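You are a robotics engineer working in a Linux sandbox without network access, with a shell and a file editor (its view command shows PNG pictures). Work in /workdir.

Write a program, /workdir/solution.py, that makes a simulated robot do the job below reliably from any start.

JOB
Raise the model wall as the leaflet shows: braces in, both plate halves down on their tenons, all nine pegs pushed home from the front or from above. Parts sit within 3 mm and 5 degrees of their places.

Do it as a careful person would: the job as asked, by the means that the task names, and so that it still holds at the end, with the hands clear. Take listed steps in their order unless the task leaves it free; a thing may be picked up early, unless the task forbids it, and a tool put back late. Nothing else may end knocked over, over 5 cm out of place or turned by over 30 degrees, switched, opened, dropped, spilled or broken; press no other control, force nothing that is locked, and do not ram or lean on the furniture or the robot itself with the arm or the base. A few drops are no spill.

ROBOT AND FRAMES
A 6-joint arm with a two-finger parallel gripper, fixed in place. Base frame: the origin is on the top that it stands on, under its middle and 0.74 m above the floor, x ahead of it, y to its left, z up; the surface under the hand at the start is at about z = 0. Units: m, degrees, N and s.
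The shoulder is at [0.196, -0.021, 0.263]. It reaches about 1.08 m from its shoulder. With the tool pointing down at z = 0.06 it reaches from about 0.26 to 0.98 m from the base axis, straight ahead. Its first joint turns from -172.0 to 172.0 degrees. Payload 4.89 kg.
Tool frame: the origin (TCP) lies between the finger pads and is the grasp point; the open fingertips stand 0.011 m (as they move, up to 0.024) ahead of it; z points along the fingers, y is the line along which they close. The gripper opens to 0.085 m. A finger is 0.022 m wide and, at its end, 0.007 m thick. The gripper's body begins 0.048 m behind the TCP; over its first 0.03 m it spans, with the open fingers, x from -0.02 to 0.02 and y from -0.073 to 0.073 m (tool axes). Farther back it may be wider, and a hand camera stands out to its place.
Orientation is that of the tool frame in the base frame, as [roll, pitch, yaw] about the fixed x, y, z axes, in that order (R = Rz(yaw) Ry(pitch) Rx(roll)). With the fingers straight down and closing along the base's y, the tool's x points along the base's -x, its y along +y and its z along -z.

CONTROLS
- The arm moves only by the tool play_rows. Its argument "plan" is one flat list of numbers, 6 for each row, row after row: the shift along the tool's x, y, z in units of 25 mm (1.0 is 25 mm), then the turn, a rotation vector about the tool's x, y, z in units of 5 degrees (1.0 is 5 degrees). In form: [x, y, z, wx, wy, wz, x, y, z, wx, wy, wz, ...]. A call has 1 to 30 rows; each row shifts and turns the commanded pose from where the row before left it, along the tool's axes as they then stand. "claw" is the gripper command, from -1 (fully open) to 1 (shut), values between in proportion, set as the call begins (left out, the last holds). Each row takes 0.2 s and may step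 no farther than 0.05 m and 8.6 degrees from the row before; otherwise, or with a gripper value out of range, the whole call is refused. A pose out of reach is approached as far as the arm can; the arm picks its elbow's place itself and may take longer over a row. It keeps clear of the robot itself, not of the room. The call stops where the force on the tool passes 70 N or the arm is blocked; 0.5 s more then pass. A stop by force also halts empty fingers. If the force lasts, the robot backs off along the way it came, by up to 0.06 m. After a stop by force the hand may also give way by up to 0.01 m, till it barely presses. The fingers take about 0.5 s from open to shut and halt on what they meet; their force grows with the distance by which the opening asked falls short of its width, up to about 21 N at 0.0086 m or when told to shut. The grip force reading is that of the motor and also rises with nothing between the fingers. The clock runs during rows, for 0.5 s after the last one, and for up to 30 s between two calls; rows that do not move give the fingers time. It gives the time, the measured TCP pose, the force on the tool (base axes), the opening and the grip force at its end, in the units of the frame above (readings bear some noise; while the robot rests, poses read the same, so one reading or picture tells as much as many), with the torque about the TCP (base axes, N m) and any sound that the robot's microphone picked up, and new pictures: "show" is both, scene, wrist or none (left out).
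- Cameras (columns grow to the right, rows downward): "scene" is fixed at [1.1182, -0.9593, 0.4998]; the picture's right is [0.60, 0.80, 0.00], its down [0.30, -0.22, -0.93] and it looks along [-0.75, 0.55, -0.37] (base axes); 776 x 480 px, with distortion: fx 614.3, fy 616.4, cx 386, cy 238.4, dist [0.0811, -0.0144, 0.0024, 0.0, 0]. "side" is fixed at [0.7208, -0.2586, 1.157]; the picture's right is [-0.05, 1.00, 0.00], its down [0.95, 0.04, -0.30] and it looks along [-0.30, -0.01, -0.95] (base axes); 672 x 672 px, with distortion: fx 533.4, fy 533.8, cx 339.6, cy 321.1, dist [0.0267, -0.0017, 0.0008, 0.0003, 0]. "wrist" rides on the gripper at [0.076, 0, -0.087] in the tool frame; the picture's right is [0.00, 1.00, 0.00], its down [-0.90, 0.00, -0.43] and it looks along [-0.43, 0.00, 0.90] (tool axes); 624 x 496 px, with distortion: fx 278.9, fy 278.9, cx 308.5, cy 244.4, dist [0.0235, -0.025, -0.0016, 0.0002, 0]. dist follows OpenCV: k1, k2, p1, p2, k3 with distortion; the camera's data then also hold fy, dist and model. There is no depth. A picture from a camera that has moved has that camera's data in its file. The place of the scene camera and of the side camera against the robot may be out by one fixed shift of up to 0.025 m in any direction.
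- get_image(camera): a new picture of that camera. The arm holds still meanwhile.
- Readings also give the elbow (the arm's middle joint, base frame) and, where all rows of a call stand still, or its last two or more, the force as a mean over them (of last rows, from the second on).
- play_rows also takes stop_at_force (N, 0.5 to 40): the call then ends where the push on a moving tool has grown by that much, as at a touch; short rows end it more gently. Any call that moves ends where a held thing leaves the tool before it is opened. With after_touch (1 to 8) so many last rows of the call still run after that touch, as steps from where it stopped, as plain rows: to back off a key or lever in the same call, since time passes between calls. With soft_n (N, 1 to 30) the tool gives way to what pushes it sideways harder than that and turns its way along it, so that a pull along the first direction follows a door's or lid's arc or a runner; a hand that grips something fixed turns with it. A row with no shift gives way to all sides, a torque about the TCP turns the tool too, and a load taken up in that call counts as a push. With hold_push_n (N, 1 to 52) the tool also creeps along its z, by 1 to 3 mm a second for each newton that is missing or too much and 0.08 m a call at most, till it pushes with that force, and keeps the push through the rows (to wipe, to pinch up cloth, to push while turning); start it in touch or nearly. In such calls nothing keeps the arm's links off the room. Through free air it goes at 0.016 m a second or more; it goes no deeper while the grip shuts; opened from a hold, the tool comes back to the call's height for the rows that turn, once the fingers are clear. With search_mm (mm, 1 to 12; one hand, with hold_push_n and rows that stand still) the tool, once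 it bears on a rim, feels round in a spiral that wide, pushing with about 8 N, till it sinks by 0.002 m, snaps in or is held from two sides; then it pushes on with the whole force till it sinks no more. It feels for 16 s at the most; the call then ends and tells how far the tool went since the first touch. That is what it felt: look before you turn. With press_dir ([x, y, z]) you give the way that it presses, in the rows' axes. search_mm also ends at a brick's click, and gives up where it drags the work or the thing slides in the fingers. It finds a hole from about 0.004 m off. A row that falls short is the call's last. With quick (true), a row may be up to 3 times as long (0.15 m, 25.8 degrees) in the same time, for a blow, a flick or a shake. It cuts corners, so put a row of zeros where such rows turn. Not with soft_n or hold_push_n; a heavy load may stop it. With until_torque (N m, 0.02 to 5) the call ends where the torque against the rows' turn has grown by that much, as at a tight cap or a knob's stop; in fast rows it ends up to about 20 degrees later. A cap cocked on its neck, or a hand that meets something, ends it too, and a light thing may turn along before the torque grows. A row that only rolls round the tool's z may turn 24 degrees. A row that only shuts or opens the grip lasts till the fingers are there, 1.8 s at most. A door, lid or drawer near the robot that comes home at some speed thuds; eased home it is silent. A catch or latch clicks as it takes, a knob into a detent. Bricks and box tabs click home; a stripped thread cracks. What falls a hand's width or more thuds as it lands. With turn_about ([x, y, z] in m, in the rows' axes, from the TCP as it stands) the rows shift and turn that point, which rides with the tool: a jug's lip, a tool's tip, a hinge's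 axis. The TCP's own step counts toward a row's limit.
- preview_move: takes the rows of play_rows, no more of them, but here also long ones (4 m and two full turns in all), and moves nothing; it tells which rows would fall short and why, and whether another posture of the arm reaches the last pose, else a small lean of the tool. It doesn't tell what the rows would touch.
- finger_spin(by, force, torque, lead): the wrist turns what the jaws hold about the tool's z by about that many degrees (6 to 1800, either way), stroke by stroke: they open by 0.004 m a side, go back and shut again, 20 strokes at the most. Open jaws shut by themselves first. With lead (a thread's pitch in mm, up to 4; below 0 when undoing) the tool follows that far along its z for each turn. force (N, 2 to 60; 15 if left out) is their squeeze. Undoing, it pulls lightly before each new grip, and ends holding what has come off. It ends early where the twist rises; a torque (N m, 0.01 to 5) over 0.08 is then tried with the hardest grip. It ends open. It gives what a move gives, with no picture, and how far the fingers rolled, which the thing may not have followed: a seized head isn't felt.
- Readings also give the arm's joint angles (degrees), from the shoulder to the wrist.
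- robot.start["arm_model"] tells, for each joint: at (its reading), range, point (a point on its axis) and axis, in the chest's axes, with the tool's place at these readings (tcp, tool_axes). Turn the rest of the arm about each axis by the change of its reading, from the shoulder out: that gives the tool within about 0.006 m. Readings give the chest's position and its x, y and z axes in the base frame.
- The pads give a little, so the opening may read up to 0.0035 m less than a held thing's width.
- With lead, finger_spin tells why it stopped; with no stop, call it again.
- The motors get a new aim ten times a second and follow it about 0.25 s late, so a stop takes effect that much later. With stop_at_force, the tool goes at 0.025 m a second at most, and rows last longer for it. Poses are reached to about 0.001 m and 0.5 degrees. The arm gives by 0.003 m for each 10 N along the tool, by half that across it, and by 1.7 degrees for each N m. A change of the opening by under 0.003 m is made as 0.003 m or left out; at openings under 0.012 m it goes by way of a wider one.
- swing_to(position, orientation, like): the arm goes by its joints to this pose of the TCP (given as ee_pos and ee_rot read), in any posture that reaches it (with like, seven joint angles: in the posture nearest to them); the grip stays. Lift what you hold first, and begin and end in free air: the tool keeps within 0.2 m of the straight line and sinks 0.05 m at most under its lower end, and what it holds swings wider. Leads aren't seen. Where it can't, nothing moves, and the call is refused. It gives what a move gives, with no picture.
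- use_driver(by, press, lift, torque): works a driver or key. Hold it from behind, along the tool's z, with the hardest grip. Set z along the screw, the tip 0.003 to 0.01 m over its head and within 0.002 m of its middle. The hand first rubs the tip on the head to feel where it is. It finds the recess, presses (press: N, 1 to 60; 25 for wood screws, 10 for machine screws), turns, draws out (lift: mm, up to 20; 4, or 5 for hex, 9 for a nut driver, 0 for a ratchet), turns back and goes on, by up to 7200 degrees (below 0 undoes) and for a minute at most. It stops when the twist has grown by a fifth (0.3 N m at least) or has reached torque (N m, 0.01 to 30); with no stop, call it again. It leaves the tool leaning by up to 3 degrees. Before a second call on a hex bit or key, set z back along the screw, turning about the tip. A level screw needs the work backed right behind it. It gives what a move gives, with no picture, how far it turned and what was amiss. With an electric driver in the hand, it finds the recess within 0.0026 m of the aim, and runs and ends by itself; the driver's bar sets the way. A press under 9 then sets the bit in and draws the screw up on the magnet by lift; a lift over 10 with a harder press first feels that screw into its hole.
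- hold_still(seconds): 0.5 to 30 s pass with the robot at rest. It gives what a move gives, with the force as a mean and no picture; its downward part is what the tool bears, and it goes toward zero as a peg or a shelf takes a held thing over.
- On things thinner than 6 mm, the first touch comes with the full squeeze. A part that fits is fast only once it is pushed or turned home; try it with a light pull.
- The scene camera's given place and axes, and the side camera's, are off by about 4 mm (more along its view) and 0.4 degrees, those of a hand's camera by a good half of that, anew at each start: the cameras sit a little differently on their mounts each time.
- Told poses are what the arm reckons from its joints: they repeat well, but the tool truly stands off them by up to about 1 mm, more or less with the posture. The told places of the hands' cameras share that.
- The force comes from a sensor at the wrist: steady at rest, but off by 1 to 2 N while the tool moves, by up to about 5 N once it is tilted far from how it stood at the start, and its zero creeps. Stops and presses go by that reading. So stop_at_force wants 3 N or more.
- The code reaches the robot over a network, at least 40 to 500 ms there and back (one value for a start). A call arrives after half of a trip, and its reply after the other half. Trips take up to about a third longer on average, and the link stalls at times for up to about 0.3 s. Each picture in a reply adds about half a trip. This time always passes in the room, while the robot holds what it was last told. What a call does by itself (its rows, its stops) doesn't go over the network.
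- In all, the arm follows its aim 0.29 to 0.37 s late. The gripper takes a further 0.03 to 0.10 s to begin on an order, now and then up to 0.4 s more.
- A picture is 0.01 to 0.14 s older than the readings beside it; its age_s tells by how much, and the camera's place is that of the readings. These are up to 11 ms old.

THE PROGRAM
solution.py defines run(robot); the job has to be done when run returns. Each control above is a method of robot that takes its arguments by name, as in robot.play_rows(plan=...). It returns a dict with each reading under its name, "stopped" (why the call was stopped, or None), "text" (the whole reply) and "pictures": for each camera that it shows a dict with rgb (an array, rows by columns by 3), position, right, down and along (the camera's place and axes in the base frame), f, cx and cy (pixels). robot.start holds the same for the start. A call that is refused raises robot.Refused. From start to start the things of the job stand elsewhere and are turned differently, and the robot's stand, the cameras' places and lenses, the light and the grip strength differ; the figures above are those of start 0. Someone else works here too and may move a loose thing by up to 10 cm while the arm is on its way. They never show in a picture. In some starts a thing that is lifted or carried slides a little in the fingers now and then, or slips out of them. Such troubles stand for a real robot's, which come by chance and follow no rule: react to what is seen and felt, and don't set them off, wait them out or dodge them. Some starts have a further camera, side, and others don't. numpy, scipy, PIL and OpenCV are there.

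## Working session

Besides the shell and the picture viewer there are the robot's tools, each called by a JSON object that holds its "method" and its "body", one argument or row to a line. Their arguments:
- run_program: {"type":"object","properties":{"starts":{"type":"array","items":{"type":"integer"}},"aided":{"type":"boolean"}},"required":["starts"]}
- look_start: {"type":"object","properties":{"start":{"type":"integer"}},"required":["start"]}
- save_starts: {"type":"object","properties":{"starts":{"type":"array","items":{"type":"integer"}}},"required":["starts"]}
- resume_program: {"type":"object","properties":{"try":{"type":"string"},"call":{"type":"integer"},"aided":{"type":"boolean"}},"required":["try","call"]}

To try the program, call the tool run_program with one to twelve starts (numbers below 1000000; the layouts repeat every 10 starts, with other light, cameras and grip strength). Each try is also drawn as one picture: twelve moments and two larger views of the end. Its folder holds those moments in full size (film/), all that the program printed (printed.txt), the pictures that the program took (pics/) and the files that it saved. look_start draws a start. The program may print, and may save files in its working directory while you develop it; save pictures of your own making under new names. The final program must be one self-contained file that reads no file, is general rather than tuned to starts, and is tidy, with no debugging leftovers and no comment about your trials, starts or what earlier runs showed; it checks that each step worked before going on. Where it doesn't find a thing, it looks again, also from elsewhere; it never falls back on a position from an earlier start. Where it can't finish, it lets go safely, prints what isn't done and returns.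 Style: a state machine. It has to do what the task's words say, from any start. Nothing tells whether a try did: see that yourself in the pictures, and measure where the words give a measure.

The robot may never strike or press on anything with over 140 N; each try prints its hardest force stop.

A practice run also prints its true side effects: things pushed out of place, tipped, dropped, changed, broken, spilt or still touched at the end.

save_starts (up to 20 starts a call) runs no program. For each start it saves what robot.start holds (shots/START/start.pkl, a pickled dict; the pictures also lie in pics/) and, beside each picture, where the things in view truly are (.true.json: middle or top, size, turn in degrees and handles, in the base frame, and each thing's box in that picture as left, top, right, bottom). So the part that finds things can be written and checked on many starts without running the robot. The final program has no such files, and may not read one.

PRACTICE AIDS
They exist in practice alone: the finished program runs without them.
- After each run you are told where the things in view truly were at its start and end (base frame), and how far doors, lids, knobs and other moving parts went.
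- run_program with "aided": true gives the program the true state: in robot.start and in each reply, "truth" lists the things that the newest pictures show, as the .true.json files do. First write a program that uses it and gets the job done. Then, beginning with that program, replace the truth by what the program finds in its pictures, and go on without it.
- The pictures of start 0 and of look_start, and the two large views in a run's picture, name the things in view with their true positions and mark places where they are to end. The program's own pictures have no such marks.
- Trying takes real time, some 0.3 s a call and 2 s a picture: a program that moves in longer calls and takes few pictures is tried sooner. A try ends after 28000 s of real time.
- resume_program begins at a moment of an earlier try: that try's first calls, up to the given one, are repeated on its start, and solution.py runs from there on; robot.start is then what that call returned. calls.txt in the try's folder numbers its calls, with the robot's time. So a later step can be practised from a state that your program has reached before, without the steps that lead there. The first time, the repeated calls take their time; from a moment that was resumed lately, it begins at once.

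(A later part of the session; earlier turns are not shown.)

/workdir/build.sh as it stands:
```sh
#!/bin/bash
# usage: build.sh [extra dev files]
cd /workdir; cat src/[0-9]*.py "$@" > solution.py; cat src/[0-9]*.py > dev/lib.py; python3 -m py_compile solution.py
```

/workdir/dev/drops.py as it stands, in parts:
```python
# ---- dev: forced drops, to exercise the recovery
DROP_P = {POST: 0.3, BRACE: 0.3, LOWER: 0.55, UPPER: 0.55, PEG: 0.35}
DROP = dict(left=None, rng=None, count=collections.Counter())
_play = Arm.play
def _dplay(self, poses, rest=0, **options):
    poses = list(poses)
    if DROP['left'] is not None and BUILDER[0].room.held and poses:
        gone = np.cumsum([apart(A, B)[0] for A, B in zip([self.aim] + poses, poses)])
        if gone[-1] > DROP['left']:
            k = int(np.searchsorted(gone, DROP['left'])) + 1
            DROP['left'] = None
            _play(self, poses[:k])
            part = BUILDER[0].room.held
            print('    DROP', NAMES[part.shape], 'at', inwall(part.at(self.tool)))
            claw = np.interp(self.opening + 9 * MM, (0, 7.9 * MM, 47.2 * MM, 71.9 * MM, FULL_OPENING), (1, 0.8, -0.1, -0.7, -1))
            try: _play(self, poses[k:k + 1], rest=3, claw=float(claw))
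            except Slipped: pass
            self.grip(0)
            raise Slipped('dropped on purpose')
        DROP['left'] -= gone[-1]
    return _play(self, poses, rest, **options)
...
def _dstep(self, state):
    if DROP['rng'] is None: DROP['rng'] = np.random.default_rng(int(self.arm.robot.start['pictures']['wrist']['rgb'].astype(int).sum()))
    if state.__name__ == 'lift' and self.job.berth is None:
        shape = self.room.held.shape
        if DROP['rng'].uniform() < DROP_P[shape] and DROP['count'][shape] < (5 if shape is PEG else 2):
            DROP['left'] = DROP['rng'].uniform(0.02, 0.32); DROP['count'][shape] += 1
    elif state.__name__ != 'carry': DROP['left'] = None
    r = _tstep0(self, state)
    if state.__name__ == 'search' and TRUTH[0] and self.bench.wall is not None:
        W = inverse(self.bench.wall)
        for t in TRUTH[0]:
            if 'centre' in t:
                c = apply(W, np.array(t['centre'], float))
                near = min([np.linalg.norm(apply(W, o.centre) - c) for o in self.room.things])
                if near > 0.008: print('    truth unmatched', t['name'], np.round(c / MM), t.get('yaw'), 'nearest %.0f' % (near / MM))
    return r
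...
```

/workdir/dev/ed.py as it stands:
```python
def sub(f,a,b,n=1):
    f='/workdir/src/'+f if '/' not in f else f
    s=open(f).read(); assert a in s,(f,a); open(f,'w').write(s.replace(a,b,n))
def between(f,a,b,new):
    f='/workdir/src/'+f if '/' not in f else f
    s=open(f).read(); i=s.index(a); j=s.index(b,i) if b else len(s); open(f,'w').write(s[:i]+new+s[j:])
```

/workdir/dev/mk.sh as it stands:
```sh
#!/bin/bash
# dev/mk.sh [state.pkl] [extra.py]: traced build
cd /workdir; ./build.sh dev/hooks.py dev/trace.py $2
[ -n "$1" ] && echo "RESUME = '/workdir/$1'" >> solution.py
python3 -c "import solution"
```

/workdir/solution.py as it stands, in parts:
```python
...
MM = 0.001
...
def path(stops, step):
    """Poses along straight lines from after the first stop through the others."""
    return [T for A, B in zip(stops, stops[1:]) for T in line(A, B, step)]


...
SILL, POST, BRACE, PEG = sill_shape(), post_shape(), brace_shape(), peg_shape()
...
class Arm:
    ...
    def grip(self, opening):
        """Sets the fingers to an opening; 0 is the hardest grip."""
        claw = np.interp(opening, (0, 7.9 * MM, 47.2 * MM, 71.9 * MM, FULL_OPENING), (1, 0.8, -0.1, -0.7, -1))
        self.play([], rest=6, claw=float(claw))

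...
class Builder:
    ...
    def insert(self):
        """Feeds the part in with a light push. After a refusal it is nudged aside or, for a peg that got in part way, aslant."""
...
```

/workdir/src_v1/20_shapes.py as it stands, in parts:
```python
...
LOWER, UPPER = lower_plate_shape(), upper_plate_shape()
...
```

```bash
cd /workdir; awk '/^choose/{j=""} /job peg/{j=$0} /^insert \[peg [56]\]/{p=1; print $0, j; next} p&&/feed|lacking/{print} /^(back_out|release|recover)/{p=0}' runs/031_start55/trace.txt | cut -c1-200 | head -75
```

```text
insert [peg 6] call 1143 t 2371     job peg 6 [343 -59   7  -8  85 -97] cost 7.5  5s
    feed 52.9 | 24.6:0,-2,0 26.2:0,-3,2 28.4:0,-4,4 29.7:-1,-7,4 30.8:-1,-10,6 32.2:-1,-13,5
    lacking 15.0
insert [peg 6] call 1165 t 2399     job peg 6 [343 -59   7  -8  85 -97] cost 7.5  5s
    feed 53.0 | 26.4:-1,-1,1 28.4:-1,-2,3 32.1:0,-5,5 33.0:1,-9,6 34.5:0,-13,4
    lacking 12.7
insert [peg 6] call 1184 t 2425     job peg 6 [343 -59   7  -8  85 -97] cost 7.5  5s
    feed 54.0 | 22.3:0,-2,1 24.7:-2,-2,1 27.8:-1,-4,3 28.8:0,-5,3 30.9:-1,-10,3 32.0:-1,-13,4
    lacking 16.9
insert [peg 6] call 1205 t 2452     job peg 6 [343 -59   7  -8  85 -97] cost 7.5  5s
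    feed 53.4 | 24.6:-1,-3,2 26.4:0,-4,4 29.5:-1,-9,5 31.0:0,-13,4
    lacking 16.7
insert [peg 6] call 1222 t 2474     job peg 6 [343 -59   7  -8  85 -97] cost 7.5  5s
    feed 53.9 | 22.4:2,-1,0 24.7:0,-2,1 28.8:1,-5,3 29.6:1,-8,2 31.0:1,-12,4
    lacking 17.2
insert [peg 6] call 1239 t 2497     job peg 6 [343 -59   7  -8  85 -97] cost 7.5  5s
    feed 53.3 | 26.7:0,-3,4 30.0:0,-6,5 31.2:1,-10,6 32.2:0,-13,7
    lacking 14.5
insert [peg 5] call 1505 t 3049     job peg 5 [320 -69   6   4  85 -61] cost 6.5  4s
    feed 53.2 | 8.5:0,-5,0 9.2:1,-10,1 10.3:0,-16,0
    lacking 37.2
insert [peg 5] call 1516 t 3064     job peg 5 [320 -69   6   4  85 -61] cost 6.5  4s
    feed 53.2 | 23.8:0,-3,3 27.5:1,-5,6 28.8:0,-9,7 29.7:0,-13,7
    lacking 17.2
insert [peg 5] call 1535 t 3089     job peg 5 [320 -69   6   4  85 -61] cost 6.5  4s
    feed 53.5 | 12.0:0,-2,3 14.5:1,-1,3 17.6:0,0,1 19.8:1,-2,1 21.8:1,-2,4 25.2:1,-5,5 26.0:1,-10,4 26.7:2,-13,7
    lacking 20.5
insert [peg 5] call 1551 t 3110     job peg 5 [320 -69   6   4  85 -61] cost 6.5  4s
    feed 53.2 | 7.8:0,-2,2 14.7:0,0,2 16.7:0,-3,4 20.8:0,-5,5 21.9:1,-10,5 22.6:0,-14,5
    lacking 24.9
insert [peg 5] call 1567 t 3132     job peg 5 [320 -69   6   4  85 -61] cost 6.5  4s
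    feed 53.4 | 9.7:0,-1,1 19.3:-2,-3,1 20.6:-2,-7,2 21.6:-1,-11,2
    lacking 26.0
insert [peg 5] call 1580 t 3150     job peg 5 [320 -69   6   4  85 -61] cost 6.5  4s
    feed 53.5 | 12.4:0,-2,1 14.7:1,-2,3 17.3:0,-2,1 19.4:0,-4,3 20.4:1,-9,3 20.9:2,-14,4
    lacking 26.7
insert [peg 5] call 1597 t 3172     job peg 5 [320 -69   6   4  85 -61] cost 6.5  4s
    feed 53.2 | 14.3:-1,-2,3 16.8:1,-3,3 19.0:0,-3,5 20.3:1,-7,6 21.0:0,-13,4
    lacking 26.1
insert [peg 5] call 1610 t 3190     job peg 5 [320 -69   6   4  85 -61] cost 6.5  4s
    feed 52.7 | 9.5:0,-2,0 11.0:-1,-4,0 11.9:1,-9,-1 12.9:0,-14,-4
    lacking 33.8
insert [peg 5] call 1622 t 3206     job peg 5 [320 -69   6   4  85 -61] cost 6.5  4s
    feed 53.1 | 7.3:0,-2,1 11.4:-1,-4,0 12.4:-1,-9,-1 13.5:0,-12,-2
    lacking 33.6
insert [peg 5] call 1632 t 3220     job peg 5 [320 -69   6   4  85 -61] cost 6.5  4s
    feed 53.7 | 12.2:1,-4,0 13.0:-1,-9,-1 14.3:0,-13,-3
    lacking 33.4
insert [peg 5] call 1642 t 3234     job peg 5 [320 -69   6   4  85 -61] cost 6.5  4s
    feed 52.9 | 10.0:0,-2,0 12.9:0,-7,0 14.1:1,-12,-3
    lacking 32.8
insert [peg 5] call 1654 t 3250     job peg 5 [320 -69   6   4  85 -61] cost 6.5  4s
    feed 53.2 | 13.6:0,-6,0 14.7:1,-10,-2 16.2:0,-13,-3
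    lacking 31.0
insert [peg 5] call 1667 t 3268     job peg 5 [320 -69   6   4  85 -61] cost 6.5  4s
    feed 53.1 | 11.9:0,-1,-1 15.5:0,-6,-1 17.2:0,-11,-3 18.3:0,-12,-4
    lacking 28.7
insert [peg 5] call 1679 t 3284     job peg 5 [320 -69   6   4  85 -61] cost 6.5  4s
    feed 53.2 | 14.9:1,-2,0 15.7:1,-7,-2 17.4:1,-10,-4 22.9:0,-8,-3 30.8:1,-5,-2 38.0:0,-4,-1 47.0:1,-9,-2 47.9:0,-13,-2
    lacking 47.2
```

```bash
cd /workdir; export OMP_NUM_THREADS=1 OPENBLAS_NUM_THREADS=1; python3 - <<'EOF'
import sys; sys.path.insert(0,'dev')
from ed import *
sub('dev/drops.py','DROP_P = {POST: 0.3, BRACE: 0.3, LOWER: 0.55, UPPER: 0.55, PEG: 0.35}','DROP_P = {POST: 0.15, BRACE: 0.17, LOWER: 0.3, UPPER: 0.3, PEG: 0.3}')
sub('dev/drops.py','self.opening + 9 * MM','self.opening + 25 * MM')
sub('dev/drops.py','(5 if shape is PEG else 2)','(3 if shape is PEG else 1)')
sub('dev/drops.py','''            try: _play(self, poses[k:k + 1], rest=3, claw=float(claw))
            except Slipped: pass
            self.grip(0)
''','''            try: _play(self, poses[k:k + 1], rest=4, claw=float(claw))
            except Slipped: pass
            try: self.grip(0)
            except Slipped: pass
''')
EOF
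rm -rf src_v4; cp -r src src_v4; dev/mk.sh "" dev/drops.py; tail -5 solution.py
```

```text
Builder.step = _dstep
_print = print
def print(*a, **k):
    if str(a[0]).startswith(('Setback', '##   [')): a = (' ' + a[0],) + a[1:]
    _print(*a, **k)
```

{"method": "run_program", "body": {
  "starts": [60,61,62,63,64,65,66,67,68,69],
  "aided": true
}}

```text
start 60: the program ran to its end; ended at 2808 s after 1342 calls; force stops 0; side effects: wm peg2 on the floor; picture: runs/032_start60/film.png
truly, at the start (base frame, m): model post middle [0.494, -0.444, 0.02], turned 77.0 degrees; model post middle [0.378, -0.414, 0.02], turned 82.0 degrees; model post middle [0.486, -0.189, 0.02], turned 109.0 degrees; knee brace middle [0.399, -0.215, 0.009], turned 92.0 degrees; knee brace middle [0.379, -0.029, 0.009], turned 77.0 degrees; knee brace middle [0.466, -0.003, 0.009], turned 70.0 degrees; knee brace middle [0.457, 0.142, 0.009], turned 98.0 degrees; lower plate half middle [0.303, -0.624, 0.024], turned -176.0 degrees; upper plate half middle [0.31, -0.766, 0.024], turned 165.0 degrees; headed peg middle [0.282, 0.13, 0.037], turned 94.0 degrees; headed peg middle [0.242, 0.127, 0.037], turned 94.0 degrees; headed peg middle [0.202, 0.125, 0.037], turned 94.0 degrees; headed peg middle [0.28, 0.17, 0.037], turned 94.0 degrees; headed peg middle [0.24, 0.167, 0.037], turned 94.0 degrees; headed peg middle [0.2, 0.165, 0.037], turned 94.0 degrees; headed peg middle [0.277, 0.21, 0.037], turned 94.0 degrees
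truly, at the end (base frame, m): model post middle [0.27, -0.475, 0.114], turned -90.0 degrees; model post middle [0.27, -0.26, 0.114], turned 90.0 degrees; model post middle [0.27, -0.025, 0.114], turned -90.0 degrees; knee brace middle [0.27, -0.073, 0.161], turned -90.0 degrees; knee brace middle [0.27, -0.213, 0.161], turned -90.0 degrees; knee brace middle [0.27, -0.307, 0.161], turned -90.0 degrees; knee brace middle [0.27, -0.428, 0.161], turned -90.0 degrees; lower plate half middle [0.27, -0.359, 0.212], turned 90.0 degrees; upper plate half middle [0.269, -0.152, 0.212], turned 90.0 degrees; headed peg middle [0.28, -0.475, 0.198], turned 9.0 degrees; headed peg middle [0.28, -0.395, 0.198], turned -90.0 degrees; headed peg middle [0.801, 0.243, -0.735], turned -17.0 degrees; headed peg middle [0.278, -0.18, 0.198], turned 90.0 degrees; headed peg middle [0.279, -0.106, 0.198], turned 90.0 degrees; headed peg middle [0.279, -0.341, 0.198], turned -90.0 degrees; headed peg middle [0.269, -0.295, 0.223], turned 30.0 degrees
Not done: peg 6
## 1342 calls, 3708 s real, 448 s cpu, 2808 s robot

start 61: the program ran to its end; ended at 1467 s after 854 calls; force stops 0; side effects: none; picture: runs/032_start61/film.png
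truly, at the start (base frame, m): model post middle [0.527, -0.424, 0.02], turned 91.0 degrees; model post middle [0.439, -0.399, 0.02], turned 83.0 degrees; model post middle [0.544, -0.187, 0.02], turned 86.0 degrees; knee brace middle [0.422, -0.207, 0.009], turned 101.0 degrees; knee brace middle [0.433, -0.062, 0.009], turned 116.0 degrees; knee brace middle [0.539, 0.041, 0.009], turned 80.0 degrees; knee brace middle [0.428, 0.138, 0.009], turned 97.0 degrees; lower plate half middle [0.323, -0.602, 0.024], turned 171.0 degrees; upper plate half middle [0.394, -0.71, 0.024], turned 178.0 degrees; headed peg middle [0.31, 0.12, 0.037], turned 65.0 degrees; headed peg middle [0.274, 0.137, 0.037], turned 65.0 degrees; headed peg middle [0.237, 0.154, 0.037], turned 65.0 degrees; headed peg middle [0.327, 0.156, 0.037], turned 65.0 degrees; headed peg middle [0.29, 0.173, 0.037], turned 65.0 degrees; headed peg middle [0.254, 0.19, 0.037], turned 65.0 degrees; headed peg middle [0.344, 0.192, 0.037], turned 65.0 degrees
truly, at the end (base frame, m): model post middle [0.32, -0.025, 0.114], turned 89.0 degrees; model post middle [0.32, -0.26, 0.114], turned 90.0 degrees; model post middle [0.32, -0.475, 0.114], turned -90.0 degrees; knee brace middle [0.319, -0.213, 0.161], turned -90.0 degrees; knee brace middle [0.32, -0.307, 0.161], turned -90.0 degrees; knee brace middle [0.32, -0.428, 0.161], turned -90.0 degrees; knee brace middle [0.32, -0.072, 0.161], turned -90.0 degrees; lower plate half middle [0.319, -0.358, 0.212], turned 90.0 degrees; upper plate half middle [0.32, -0.151, 0.212], turned 90.0 degrees; headed peg middle [0.33, -0.179, 0.198], turned -100.0 degrees; headed peg middle [0.33, -0.105, 0.198], turned -90.0 degrees; headed peg middle [0.33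, -0.024, 0.198], turned -43.0 degrees; headed peg middle [0.329, -0.394, 0.198], turned 86.0 degrees; headed peg middle [0.329, -0.34, 0.198], turned -85.0 degrees; headed peg middle [0.328, -0.26, 0.198], turned -90.0 degrees; headed peg middle [0.32, -0.293, 0.223], turned -179.0 degrees
The wall is raised and pegged.
## 854 calls, 2477 s real, 144 s cpu, 1467 s robot

start 62: the program ran to its end; ended at 1726 s after 995 calls; force stops 0; side effects: none; picture: runs/032_start62/film.png
truly, at the start (base frame, m): model post middle [0.539, -0.421, 0.02], turned 100.0 degrees; model post middle [0.441, -0.407, 0.02], turned 86.0 degrees; model post middle [0.544, -0.183, 0.02], turned 80.0 degrees; knee brace middle [0.451, -0.196, 0.009], turned 82.0 degrees; knee brace middle [0.405, -0.041, 0.009], turned 91.0 degrees; knee brace middle [0.532, 0.025, 0.009], turned 93.0 degrees; knee brace middle [0.416, 0.18, 0.009], turned 85.0 degrees; lower plate half middle [0.327, -0.591, 0.024], turned 11.0 degrees; upper plate half middle [0.296, -0.744, 0.024], turned -156.0 degrees; headed peg middle [0.354, 0.107, 0.037], turned 88.0 degrees; headed peg middle [0.314, 0.108, 0.037], turned 88.0 degrees; headed peg middle [0.274, 0.11, 0.037], turned 88.0 degrees; headed peg middle [0.355, 0.147, 0.037], turned 88.0 degrees; headed peg middle [0.315, 0.148, 0.037], turned 88.0 degrees; headed peg middle [0.275, 0.15, 0.037], turned 88.0 degrees; headed peg middle [0.356, 0.187, 0.037], turned 88.0 degrees
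truly, at the end (base frame, m): model post middle [0.32, -0.26, 0.114], turned 90.0 degrees; model post middle [0.32, -0.025, 0.114], turned 89.0 degrees; model post middle [0.32, -0.475, 0.114], turned -90.0 degrees; knee brace middle [0.319, -0.307, 0.161], turned -90.0 degrees; knee brace middle [0.32, -0.213, 0.161], turned -90.0 degrees; knee brace middle [0.32, -0.428, 0.161], turned -90.0 degrees; knee brace middle [0.32, -0.072, 0.161], turned -90.0 degrees; lower plate half middle [0.319, -0.359, 0.212], turned 90.0 degrees; upper plate half middle [0.32, -0.151, 0.212], turned 90.0 degrees; headed peg middle [0.329, -0.105, 0.198], turned -90.0 degrees; headed peg middle [0.328, -0.341, 0.198], turned -90.0 degrees; headed peg middle [0.33, -0.179, 0.198], turned -90.0 degrees; headed peg middle [0.32, -0.294, 0.223], turned -179.0 degrees; headed peg middle [0.329, -0.395, 0.198], turned -90.0 degrees; headed peg middle [0.328, -0.26, 0.198], turned 90.0 degrees; headed peg middle [0.33, -0.025, 0.198], turned -91.0 degrees
The wall is raised and pegged.
## 995 calls, 2733 s real, 193 s cpu, 1726 s robot

start 63: the program ran to its end; ended at 931 s after 348 calls; force stops 0; side effects: none; picture: runs/032_start63/film.png
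truly, at the start (base frame, m): model post middle [0.517, -0.415, 0.02], turned 89.0 degrees; model post middle [0.423, -0.407, 0.02], turned 92.0 degrees; model post middle [0.552, -0.202, 0.02], turned 94.0 degrees; knee brace middle [0.421, -0.21, 0.009], turned 93.0 degrees; knee brace middle [0.415, -0.018, 0.009], turned 100.0 degrees; knee brace middle [0.507, 0.023, 0.009], turned 104.0 degrees; knee brace middle [0.39, 0.146, 0.009], turned 65.0 degrees; lower plate half middle [0.409, -0.583, 0.024], turned -176.0 degrees; upper plate half middle [0.431, -0.697, 0.024], turned -15.0 degrees; headed peg middle [0.307, 0.118, 0.037], turned 93.0 degrees; headed peg middle [0.267, 0.116, 0.037], turned 93.0 degrees; headed peg middle [0.227, 0.115, 0.037], turned 93.0 degrees; headed peg middle [0.305, 0.158, 0.037], turned 93.0 degrees; headed peg middle [0.265, 0.156, 0.037], turned 93.0 degrees; headed peg middle [0.225, 0.155, 0.037], turned 93.0 degrees; headed peg middle [0.303, 0.198, 0.037], turned 93.0 degrees
truly, at the end (base frame, m): model post middle [0.32, -0.025, 0.114], turned 90.0 degrees; model post middle [0.219, -0.302, 0.037], turned 33.0 degrees; model post middle [0.32, -0.475, 0.114], turned -90.0 degrees; knee brace middle [0.421, -0.21, 0.009], turned 93.0 degrees; knee brace middle [0.415, -0.018, 0.009], turned 100.0 degrees; knee brace middle [0.507, 0.023, 0.009], turned 104.0 degrees; knee brace middle [0.39, 0.146, 0.009], turned 65.0 degrees; lower plate half middle [0.409, -0.583, 0.024], turned -176.0 degrees; upper plate half middle [0.431, -0.697, 0.024], turned -15.0 degrees; headed peg middle [0.307, 0.118, 0.037], turned 93.0 degrees; headed peg middle [0.267, 0.116, 0.037], turned 93.0 degrees; headed peg middle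 [0.227, 0.115, 0.037], turned 93.0 degrees; headed peg middle [0.305, 0.158, 0.037], turned 93.0 degrees; headed peg middle [0.265, 0.156, 0.037], turned 93.0 degrees; headed peg middle [0.225, 0.155, 0.037], turned 93.0 degrees; headed peg middle [0.303, 0.198, 0.037], turned 93.0 degrees
Not done: the middle post, brace 1, brace 2, brace 3, brace 4, the lower plate half, the upper plate half, peg 1, peg 2, peg 3, peg 4, peg 5, peg 6, peg 7, peg 8, peg 9
## 348 calls, 1463 s real, 322 s cpu, 931 s robot

start 64: the program ran to its end; ended at 662 s after 334 calls; force stops 0; side effects: none; picture: runs/032_start64/film.png
truly, at the start (base frame, m): model post middle [0.678, 0.052, 0.02], turned 139.0 degrees; model post middle [0.598, 0.002, 0.02], turned 138.0 degrees; model post middle [0.527, 0.225, 0.02], turned 155.0 degrees; knee brace middle [0.458, 0.126, 0.009], turned 133.0 degrees; knee brace middle [0.332, 0.29, 0.009], turned 152.0 degrees; knee brace middle [0.362, 0.365, 0.009], turned 129.0 degrees; knee brace middle [0.218, 0.462, 0.009], turned 98.0 degrees; lower plate half middle [0.687, -0.157, 0.024], turned 43.0 degrees; upper plate half middle [0.736, -0.27, 0.024], turned -150.0 degrees; headed peg middle [0.156, 0.322, 0.037], turned 107.0 degrees; headed peg middle [0.118, 0.31, 0.037], turned 107.0 degrees; headed peg middle [0.08, 0.298, 0.037], turned 107.0 degrees; headed peg middle [0.144, 0.36, 0.037], turned 107.0 degrees; headed peg middle [0.106, 0.348, 0.037], turned 107.0 degrees; headed peg middle [0.068, 0.336, 0.037], turned 107.0 degrees; headed peg middle [0.132, 0.399, 0.037], turned 107.0 degrees
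truly, at the end (base frame, m): model post middle [0.562, -0.11, 0.114], turned -45.0 degrees; model post middle [0.41, 0.043, 0.114], turned -45.0 degrees; model post middle [0.244, 0.209, 0.114], turned 135.0 degrees; knee brace middle [0.458, 0.126, 0.009], turned 133.0 degrees; knee brace middle [0.332, 0.29, 0.009], turned 152.0 degrees; knee brace middle [0.362, 0.365, 0.009], turned 129.0 degrees; knee brace middle [0.218, 0.462, 0.009], turned 98.0 degrees; lower plate half middle [0.687, -0.157, 0.024], turned 43.0 degrees; upper plate half middle [0.736, -0.27, 0.024], turned -150.0 degrees; headed peg middle [0.156, 0.322, 0.037], turned 107.0 degrees; headed peg middle [0.118, 0.31, 0.037], turned 107.0 degrees; headed peg middle [0.08, 0.298, 0.037], turned 107.0 degrees; headed peg middle [0.144, 0.36, 0.037], turned 107.0 degrees; headed peg middle [0.106, 0.348, 0.037], turned 107.0 degrees; headed peg middle [0.068, 0.336, 0.037], turned 107.0 degrees; headed peg middle [0.132, 0.399, 0.037], turned 107.0 degrees
Not done: the middle post, brace 1, brace 2, brace 3, brace 4, the lower plate half, the upper plate half, peg 1, peg 2, peg 3, peg 4, peg 5, peg 6, peg 7, peg 8, peg 9
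## 334 calls, 870 s real, 70 s cpu, 662 s robot

start 65: the program ran to its end; ended at 2393 s after 1038 calls; force stops 0; side effects: none; picture: runs/032_start65/film.png
truly, at the start (base frame, m): model post middle [0.609, 0.162, 0.02], turned 134.0 degrees; model post middle [0.546, 0.054, 0.02], turned 121.0 degrees; model post middle [0.456, 0.326, 0.02], turned 132.0 degrees; knee brace middle [0.437, 0.222, 0.009], turned -54.0 degrees; knee brace middle [0.323, 0.322, 0.009], turned 127.0 degrees; knee brace middle [0.313, 0.477, 0.009], turned 145.0 degrees; knee brace middle [0.143, 0.457, 0.009], turned 150.0 degrees; lower plate half middle [0.606, -0.138, 0.024], turned -134.0 degrees; upper plate half middle [0.699, -0.221, 0.024], turned 52.0 degrees; headed peg middle [0.083, 0.339, 0.037], turned 146.0 degrees; headed peg middle [0.06, 0.306, 0.037], turned 146.0 degrees; headed peg middle [0.038, 0.272, 0.037], turned 146.0 degrees; headed peg middle [0.05, 0.361, 0.037], turned 146.0 degrees; headed peg middle [0.027, 0.328, 0.037], turned 146.0 degrees; headed peg middle [0.005, 0.295, 0.037], turned 146.0 degrees; headed peg middle [0.016, 0.384, 0.037], turned 146.0 degrees
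truly, at the end (base frame, m): model post middle [0.491, -0.039, 0.114], turned -45.0 degrees; model post middle [0.339, 0.113, 0.114], turned -45.0 degrees; model post middle [0.173, 0.279, 0.114], turned -45.0 degrees; knee brace middle [0.305, 0.146, 0.161], turned -45.0 degrees; knee brace middle [0.206, 0.245, 0.161], turned -45.0 degrees; knee brace middle [0.458, -0.006, 0.161], turned -45.0 degrees; knee brace middle [0.372, 0.08, 0.161], turned -45.0 degrees; lower plate half middle [0.409, 0.043, 0.212], turned 135.0 degrees; upper plate half middle [0.262, 0.19, 0.212], turned 135.0 degrees; headed peg middle [0.497, -0.033, 0.198], turned 85.0 degrees; headed peg middle [0.18, 0.287, 0.198], turned 136.0 degrees; headed peg middle [0.346, 0.119, 0.198], turned -95.0 degrees; headed peg middle [0.363, 0.089, 0.223], turned -45.0 degrees; headed peg middle [0.441, 0.025, 0.198], turned 135.0 degrees; headed peg middle [0.403, 0.063, 0.198], turned 139.0 degrees; headed peg middle [0.288, 0.177, 0.198], turned 135.0 degrees
Not done: peg 8
## 1038 calls, 4060 s real, 1048 s cpu, 2392 s robot

start 66: the program ran to its end; ended at 2035 s after 1095 calls; force stops 1, the hardest at 70 N; side effects: none; picture: runs/032_start66/film.png
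truly, at the start (base frame, m): model post middle [0.531, -0.43, 0.02], turned 82.0 degrees; model post middle [0.457, -0.427, 0.02], turned 89.0 degrees; model post middle [0.518, -0.203, 0.02], turned 81.0 degrees; knee brace middle [0.427, -0.216, 0.009], turned 82.0 degrees; knee brace middle [0.431, -0.064, 0.009], turned 92.0 degrees; knee brace middle [0.529, 0.034, 0.009], turned 72.0 degrees; knee brace middle [0.435, 0.155, 0.009], turned 107.0 degrees; lower plate half middle [0.424, -0.594, 0.024], turned 180.0 degrees; upper plate half middle [0.404, -0.715, 0.024], turned -21.0 degrees; headed peg middle [0.315, 0.118, 0.037], turned 98.0 degrees; headed peg middle [0.275, 0.112, 0.037], turned 98.0 degrees; headed peg middle [0.236, 0.106, 0.037], turned 98.0 degrees; headed peg middle [0.309, 0.157, 0.037], turned 98.0 degrees; headed peg middle [0.269, 0.151, 0.037], turned 98.0 degrees; headed peg middle [0.23, 0.146, 0.037], turned 98.0 degrees; headed peg middle [0.303, 0.197, 0.037], turned 98.0 degrees
truly, at the end (base frame, m): model post middle [0.32, -0.475, 0.114], turned -90.0 degrees; model post middle [0.32, -0.025, 0.114], turned -90.0 degrees; model post middle [0.32, -0.26, 0.114], turned 90.0 degrees; knee brace middle [0.32, -0.307, 0.161], turned -90.0 degrees; knee brace middle [0.319, -0.213, 0.161], turned -90.0 degrees; knee brace middle [0.32, -0.428, 0.161], turned -90.0 degrees; knee brace middle [0.319, -0.073, 0.161], turned -91.0 degrees; lower plate half middle [0.319, -0.359, 0.212], turned 90.0 degrees; upper plate half middle [0.318, -0.152, 0.212], turned 90.0 degrees; headed peg middle [0.319, -0.226, 0.223], turned 49.0 degrees; headed peg middle [0.329, -0.341, 0.198], turned 95.0 degrees; headed peg middle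 [0.521, -0.512, 0.005], turned 180.0 degrees; headed peg middle [0.38, -0.116, 0.005], turned -171.0 degrees; headed peg middle [0.329, -0.475, 0.198], turned 14.0 degrees; headed peg middle [0.328, -0.26, 0.198], turned -90.0 degrees; headed peg middle [0.328, -0.18, 0.198], turned 90.0 degrees
Not done: peg 8, peg 9
## 1095 calls, 2991 s real, 252 s cpu, 2034 s robot

start 67: the program ran to its end; ended at 1749 s after 997 calls; force stops 0; side effects: none; picture: runs/032_start67/film.png
truly, at the start (base frame, m): model post middle [0.523, -0.41, 0.02], turned 91.0 degrees; model post middle [0.442, -0.391, 0.02], turned 98.0 degrees; model post middle [0.542, -0.195, 0.02], turned 86.0 degrees; knee brace middle [0.43, -0.219, 0.009], turned 137.0 degrees; knee brace middle [0.457, -0.075, 0.009], turned 79.0 degrees; knee brace middle [0.533, 0.003, 0.009], turned 84.0 degrees; knee brace middle [0.462, 0.172, 0.009], turned 120.0 degrees; lower plate half middle [0.353, -0.587, 0.024], turned -6.0 degrees; upper plate half middle [0.406, -0.74, 0.024], turned 178.0 degrees; headed peg middle [0.297, 0.126, 0.037], turned 95.0 degrees; headed peg middle [0.257, 0.122, 0.037], turned 95.0 degrees; headed peg middle [0.217, 0.119, 0.037], turned 95.0 degrees; headed peg middle [0.293, 0.166, 0.037], turned 95.0 degrees; headed peg middle [0.253, 0.162, 0.037], turned 95.0 degrees; headed peg middle [0.214, 0.159, 0.037], turned 95.0 degrees; headed peg middle [0.29, 0.205, 0.037], turned 95.0 degrees
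truly, at the end (base frame, m): model post middle [0.32, -0.26, 0.114], turned 90.0 degrees; model post middle [0.32, -0.025, 0.114], turned 89.0 degrees; model post middle [0.32, -0.475, 0.114], turned -90.0 degrees; knee brace middle [0.32, -0.072, 0.161], turned -90.0 degrees; knee brace middle [0.319, -0.212, 0.161], turned -90.0 degrees; knee brace middle [0.319, -0.307, 0.161], turned -90.0 degrees; knee brace middle [0.32, -0.428, 0.161], turned -90.0 degrees; lower plate half middle [0.319, -0.358, 0.212], turned 90.0 degrees; upper plate half middle [0.32, -0.151, 0.212], turned 90.0 degrees; headed peg middle [0.329, -0.394, 0.198], turned -90.0 degrees; headed peg middle [0.328, -0.259, 0.198], turned -172.0 degrees; headed peg middle [0.329, -0.179, 0.198], turned -90.0 degrees; headed peg middle [0.32, -0.225, 0.223], turned 31.0 degrees; headed peg middle [0.329, -0.105, 0.198], turned 90.0 degrees; headed peg middle [0.33, -0.024, 0.198], turned -91.0 degrees; headed peg middle [0.32, -0.293, 0.223], turned 1.0 degrees
The wall is raised and pegged.
## 997 calls, 2938 s real, 164 s cpu, 1749 s robot

start 68: the program ran to its end; ended at 1717 s after 961 calls; force stops 0; side effects: none; picture: runs/032_start68/film.png
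truly, at the start (base frame, m): model post middle [0.66, 0.082, 0.02], turned 123.0 degrees; model post middle [0.598, 0.007, 0.02], turned 129.0 degrees; model post middle [0.505, 0.237, 0.02], turned 150.0 degrees; knee brace middle [0.436, 0.148, 0.009], turned 129.0 degrees; knee brace middle [0.318, 0.259, 0.009], turned 131.0 degrees; knee brace middle [0.352, 0.377, 0.009], turned 151.0 degrees; knee brace middle [0.188, 0.444, 0.009], turned 132.0 degrees; lower plate half middle [0.712, -0.098, 0.024], turned -132.0 degrees; upper plate half middle [0.777, -0.229, 0.024], turned -150.0 degrees; headed peg middle [0.166, 0.34, 0.037], turned 127.0 degrees; headed peg middle [0.134, 0.317, 0.037], turned 127.0 degrees; headed peg middle [0.102, 0.293, 0.037], turned 127.0 degrees; headed peg middle [0.142, 0.372, 0.037], turned 127.0 degrees; headed peg middle [0.11, 0.349, 0.037], turned 127.0 degrees; headed peg middle [0.078, 0.325, 0.037], turned 127.0 degrees; headed peg middle [0.118, 0.405, 0.037], turned 127.0 degrees
truly, at the end (base frame, m): model post middle [0.244, 0.208, 0.114], turned 135.0 degrees; model post middle [0.41, 0.042, 0.114], turned -45.0 degrees; model post middle [0.562, -0.11, 0.114], turned -45.0 degrees; knee brace middle [0.443, 0.009, 0.161], turned -45.0 degrees; knee brace middle [0.277, 0.175, 0.161], turned -45.0 degrees; knee brace middle [0.528, -0.077, 0.161], turned -45.0 degrees; knee brace middle [0.377, 0.075, 0.161], turned -45.0 degrees; lower plate half middle [0.479, -0.028, 0.212], turned 135.0 degrees; upper plate half middle [0.333, 0.118, 0.212], turned 135.0 degrees; headed peg middle [0.473, -0.009, 0.198], turned 135.0 degrees; headed peg middle [0.359, 0.105, 0.198], turned 123.0 degrees; headed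 peg middle [0.307, 0.158, 0.198], turned -28.0 degrees; headed peg middle [0.511, -0.047, 0.198], turned 135.0 degrees; headed peg middle [0.568, -0.104, 0.198], turned 135.0 degrees; headed peg middle [0.417, 0.048, 0.198], turned -120.0 degrees; headed peg middle [0.25, 0.215, 0.198], turned -44.0 degrees
The wall is raised and pegged.
## 961 calls, 2820 s real, 182 s cpu, 1717 s robot

start 69: the program ran to its end; ended at 1619 s after 938 calls; force stops 0; side effects: none; picture: runs/032_start69/film.png
truly, at the start (base frame, m): model post middle [0.531, -0.414, 0.02], turned 79.0 degrees; model post middle [0.442, -0.469, 0.02], turned 90.0 degrees; model post middle [0.528, -0.18, 0.02], turned 90.0 degrees; knee brace middle [0.442, -0.227, 0.009], turned 119.0 degrees; knee brace middle [0.408, -0.034, 0.009], turned 94.0 degrees; knee brace middle [0.549, 0.002, 0.009], turned 106.0 degrees; knee brace middle [0.441, 0.164, 0.009], turned 89.0 degrees; lower plate half middle [0.344, -0.615, 0.024], turned 179.0 degrees; upper plate half middle [0.332, -0.736, 0.024], turned -23.0 degrees; headed peg middle [0.33, 0.104, 0.037], turned 85.0 degrees; headed peg middle [0.29, 0.107, 0.037], turned 85.0 degrees; headed peg middle [0.25, 0.11, 0.037], turned 85.0 degrees; headed peg middle [0.333, 0.144, 0.037], turned 85.0 degrees; headed peg middle [0.294, 0.147, 0.037], turned 85.0 degrees; headed peg middle [0.254, 0.15, 0.037], turned 85.0 degrees; headed peg middle [0.337, 0.184, 0.037], turned 85.0 degrees
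truly, at the end (base frame, m): model post middle [0.32, -0.025, 0.114], turned 90.0 degrees; model post middle [0.32, -0.26, 0.114], turned 90.0 degrees; model post middle [0.32, -0.475, 0.114], turned -90.0 degrees; knee brace middle [0.32, -0.213, 0.161], turned -90.0 degrees; knee brace middle [0.32, -0.072, 0.161], turned -90.0 degrees; knee brace middle [0.319, -0.428, 0.161], turned 90.0 degrees; knee brace middle [0.32, -0.307, 0.161], turned -90.0 degrees; lower plate half middle [0.32, -0.359, 0.212], turned 90.0 degrees; upper plate half middle [0.32, -0.152, 0.212], turned 90.0 degrees; headed peg middle [0.329, -0.395, 0.198], turned -90.0 degrees; headed peg middle [0.329, -0.341, 0.198], turned -90.0 degrees; headed peg middle [0.329, -0.18, 0.198], turned 90.0 degrees; headed peg middle [0.32, -0.226, 0.223], turned 120.0 degrees; headed peg middle [0.33, -0.106, 0.198], turned -84.0 degrees; headed peg middle [0.329, -0.26, 0.198], turned -100.0 degrees; headed peg middle [0.32, -0.294, 0.223], turned 0.0 degrees
The wall is raised and pegged.
## 938 calls, 2684 s real, 175 s cpu, 1619 s robot
```

```bash
cd /workdir; for s in 60 61 62 63 64 65 66 67 68 69; do echo "== $s"; grep -E "DROP|Setback" runs/032_start$s/trace.txt | grep -v "dropped on purpose" | cut -c1-120 | uniq -c | head -24; done
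```

```text
== 60
      1  Setback in carry: the part slipped out of the fingers
      1     DROP peg at [ 224 -108  229    0    0   24]
      1     DROP peg at [ 413  -40  232  -12   11 -129]
      1     DROP peg at [460   3 161 -10  10 -99]
      1  Setback in carry: the part slipped out of the fingers
      4  Setback in grasp: the fingers didn't close on the part
      1  Setback in check: peg 7 doesn't show where it belongs
      1  Setback in shove: no part for peg 6 can be taken
      3  Setback in grasp: the fingers didn't close on the part
      1  Setback in shove: no part for peg 6 can be taken
      4  Setback in grasp: the fingers didn't close on the part
== 61
      1     DROP brace at [ 218 -200   55  163    5 -157]
      1  Setback in approach: the part has been moved
      1     DROP upper at [-350 -228   86    0    0  105]
      1     DROP peg at [ 469   14   75    0    0 -115]
== 62
      1     DROP post at [-118  -84   90   45  -32   55]
      1     DROP lower at [-312 -103   55    0    0  -79]
      1     DROP upper at [-355  -88  147    0    0  137]
      1     DROP peg at [ 399  -73  129    0    0 -122]
      1     DROP peg at [ 260 -103  136    0   20  -77]
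      1     DROP peg at [ 270 -100  138   46    6   -4]
== 63
      1  Setback in carry: the part slipped out of the fingers
      1     DROP post at [ -8 -24 176  -6 -12  19]
     11  Setback in shove: no part for the middle post can be taken
      4  Setback in approach: the left post isn't where it was left
== 64
      1  Setback in lift: the part slipped out of the fingers
      1  Setback in lift: the part doesn't sit in the fingers as it should
      1  Setback in recover: the part slipped out of the fingers
      1  Setback in release: out of reach
     46  Setback in recover: out of reach
== 65
      1     DROP brace at [ 275 -233   48  180    0 -170]
      1     DROP upper at [-338  -56  171   -1    1  -53]
      1     DROP peg at [339 -55 165   0   0 117]
      1  Setback in check: peg 1 doesn't show where it belongs
      1     DROP peg at [ 396   85  113   -5   -1 -139]
      1     DROP peg at [475  17 269  54 -13  11]
      2  Setback in grasp: the fingers didn't close on the part
      7  Setback in shove: no part for peg 8 can be taken
== 66
      1  Setback in carry: the part slipped out of the fingers
      1     DROP brace at [ -73 -180  183  -90  -45 -180]
      1     DROP peg at [323 -93 176   0   0  37]
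      1     DROP peg at [288 -86 183  12   6 -85]
      1  Setback in check: peg 5 doesn't show where it belongs
      1     DROP peg at [ 290 -101  200   21   42  -72]
     11  Setback in grasp: the fingers didn't close on the part
      1  Setback in recover: the part slipped out of the fingers
      3  Setback in grasp: the fingers didn't close on the part
== 67
      1     DROP post at [  -4 -217   65  -53  -90 -130]
      1     DROP lower at [-183 -152  221    0    0  -55]
      1     DROP peg at [386  23 106   0   0 140]
      1     DROP peg at [ 440   51  220    0    0 -175]
      1  Setback in check: peg 5 doesn't show where it belongs
      1     DROP peg at [ 372   -5  154   -3   23 -105]
== 68
      1     DROP lower at [-285  -15  234    0   -1   85]
      1     DROP peg at [ 226 -134  197    0    0  -30]
      1     DROP peg at [383 -38  79   0   0 -54]
== 69
      1  Setback in lift: the part slipped out of the fingers
      1     DROP peg at [446  24 105   0   0 -95]
      1     DROP peg at [ 355  -50  250  -10   13 -120]
      1     DROP peg at [416  14 121  -4   9 -87]
      1  Setback in grasp: the fingers didn't close on the part
```

```bash
cd /workdir; grep -n "slipped" runs/032_start64/trace.txt | head -3; awk '/Setback in lift: the part slipped/{f=1} f' runs/032_start64/trace.txt | head -90 | cut -c1-230
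```

```text
26: Setback in lift: the part slipped out of the fingers
72: Setback in recover: the part slipped out of the fingers
 Setback in lift: the part slipped out of the fingers
 ##   [the left post] call 27, 3 s and 57 mm into the state, tool [-169 -195   89]
recover [the left post] call 27 t 90
search [the left post] call 28 t 92
    fit post v[11] [-0.3  0.5 -1.7  0.   0.2  0. ] s0.92 n379 
    fit lower v[11] [-0.1  0.9  0.3  0.2 -0.1  0.1] s0.94 n534 
    find post v[11] ['[-249 -204   20   56   90   64] s1.00'] others [69.5 54.  53.9 51.1] 9s
    find post v[12, 13] ['[-249 -204   20  129   90  136] s0.99'] others [68.6 53.8 51.2 50.5] 4s
choose [the left post] call 34 t 105
    job the left post [-249 -204   20  129   90  136] cost 1.4  12s
approach [the left post] call 34 t 105
    fit post v[14] [-0.3 -0.2  0.2  0.1  0.1  0.1] s0.94 n282 
grasp [the left post] call 37 t 127
    width 44.1
lift [the left post] call 39 t 133
    fit post held v[15] [ 0.   0.3  0.2  0.2 -0.1 -0.1] s0.96 n149 
carry [the left post] call 41 t 137
    fit post held v[16] [-0.   0.  -0.1  0.   0.   0.1] s0.90 n148 
    fit wall v[16] [-0.6 -0.5 -0.3 -0.1  0.1 -0. ] s0.93 n216 
present [the left post] call 43 t 144
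    fit post held v[17] [-0.1 -0.1  0.2  0.3  0.1  0.3] s0.96 n148 
    fit wall v[16, 17] [-0.7 -0.5 -0.2 -0.2  0.  -0. ] s0.87 n411 
insert [the left post] call 44 t 147
    feed 35.2 | 28.5:1,-1,5 28.7:3,-1,12
    fit post held v[18] [ 0.  -0.1 -0.4 -0.1  0.3  0.1] s0.85 n118 
    lacking 0.8
release [the left post] call 59 t 168
    lacking 0.8
check [the left post] call 62 t 174
    fit wall v[19] [-0.6 -0.6 -0.6 -0.2 -0.   0. ] s0.82 n202 
    fit post v[19] [-0.   0.4  0.2  0.2  0.3  0.1] s0.88 n243 [0.1 0.4 1.  0.2 0.3 0.1]
    lacking 1.0
choose [the left post] call 62 t 174
    job the middle post [-230 -108   18   75   90   78] cost 1.9  1s
approach [the middle post] call 62 t 174
    fit post v[20] [-0.  -0.2  1.7  0.1  0.   0.1] s0.98 n288 
grasp [the middle post] call 65 t 186
    width 44.1
lift [the middle post] call 67 t 192
    fit post held v[21] [-4.8 -1.   1.2 -0.6 -0.5  0.4] s0.18 n151 
    fit post held v[21] [-5.2 -0.8  2.2 -0.4  1.   0.2] s0.14 n153 
    fit post held v[21] [-5.5 -0.8  2.6 -0.2  1.8  0.2] s0.16 n154 
 Setback in lift: the part doesn't sit in the fingers as it should
 ##   [the middle post] call 69, 4 s and 60 mm into the state, tool [-155 -104   90]
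recover [the middle post] call 69 t 196
   ! 70 t: 197.2 | ee_pos: [0.5939, 0.0059, 0.0903] | ee_rot: [179.9, -29.7, -42.3] | ft_force: [0.8, -1.4, 0.4] | mean force: [0.88, -1.16, 0.11] | moment: [0.21, 0.15, -0.01] | grip_width: 0.0 | gripper_force: 29.8 | joint angle
 Setback in recover: the part slipped out of the fingers
 ##   [the middle post] call 70, 2 s and 0 mm into the state, tool [-155 -104   90]
recover [the middle post] call 70 t 197
search [the middle post] call 71 t 198
    fit brace v[22] [-0.7  0.9 -1.2 -0.1 -0.2 -0.2] s0.94 n180 
    fit brace v[22] [-0.2  0.3 -0.8 -0.  -0.  -0.1] s0.93 n287 
    fit lower v[22] [ 0.4 -0.7 -0.4  0.  -0.2  0.1] s0.92 n340 
    find post v[22] ['[-232  -97   20  170   90  172] s0.93'] others [57.4 56.  47.6 46.1] 3s
    find post v[23, 24] ['[-231  -97   20   22   90   24] s0.93'] others [60.9 52.  43.6 39.1] 6s
choose [the middle post] call 77 t 211
    job the right post [ -18 -235   20   83   90  103] cost 0.5  2s
approach [the right post] call 77 t 211
    fit post v[25] [-0.6  0.2 -0.1  0.1  0.1  0. ] s0.95 n282 
grasp [the right post] call 80 t 224
    width 44.1
lift [the right post] call 82 t 231
    fit post held v[26] [0.  0.3 0.3 0.2 0.  0.2] s0.95 n148 
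carry [the right post] call 84 t 234
    fit post held v[27] [ 0.1  0.1 -0.   0.1 -0.1 -0. ] s0.98 n149 
    fit wall v[27] [ 0.9  0.3 -0.1 -0.1 -0.1 -0.1] s0.95 n216 
present [the right post] call 86 t 241
    fit post held v[28] [-0.1  0.   0.2 -0.1  0.1 -0.1] s0.97 n149 
    fit wall v[27, 28] [ 0.4  0.6  0.6  0.2 -0.  -0. ] s0.87 n407 
insert [the right post] call 87 t 244
    feed 34.7 | 29.1:1,1,7 29.0:2,1,19
    fit post held v[29] [ 0.1 -0.  -0.6 -0.  -0.7  0. ] s0.97 n96 
    lacking 0.2
release [the right post] call 110 t 276
    lacking 0.2
check [the right post] call 113 t 283
    fit wall v[30] [-0.2  0.6  0.3  0.2 -0.1 -0. ] s0.97 n206 
    fit post v[30] [ 0.5 -0.4 -0.  -0.2  0.1 -0.1] s0.89 n246 [ 0.6 -0.3  0.  -0.2  0.1 -0.1]
    lacking 0.0
choose [the right post] call 113 t 283
    job the middle post [-231  -97   20   22   90   24] cost 2.3  0s
approach [the middle post] call 113 t 283
    fit post v[31] [-0.  -0.1  0.   0.   0.   0.2] s0.97 n282 
grasp [the middle post] call 116 t 291
    width 44.1
lift [the middle post] call 118 t 297
    fit post held v[32] [ 0.6  0.3  0.4  0.2 -0.4 -0. ] s0.97 n148 
carry [the middle post] call 120 t 301
    fit post held v[33] [-1.8 -0.   2.   0.1  0.2  0.3] s0.96 n149 
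    fit wall v[33] [-0.4 -0.3 -0.4 -0.2  0.  -0.1] s0.94 n270 
```

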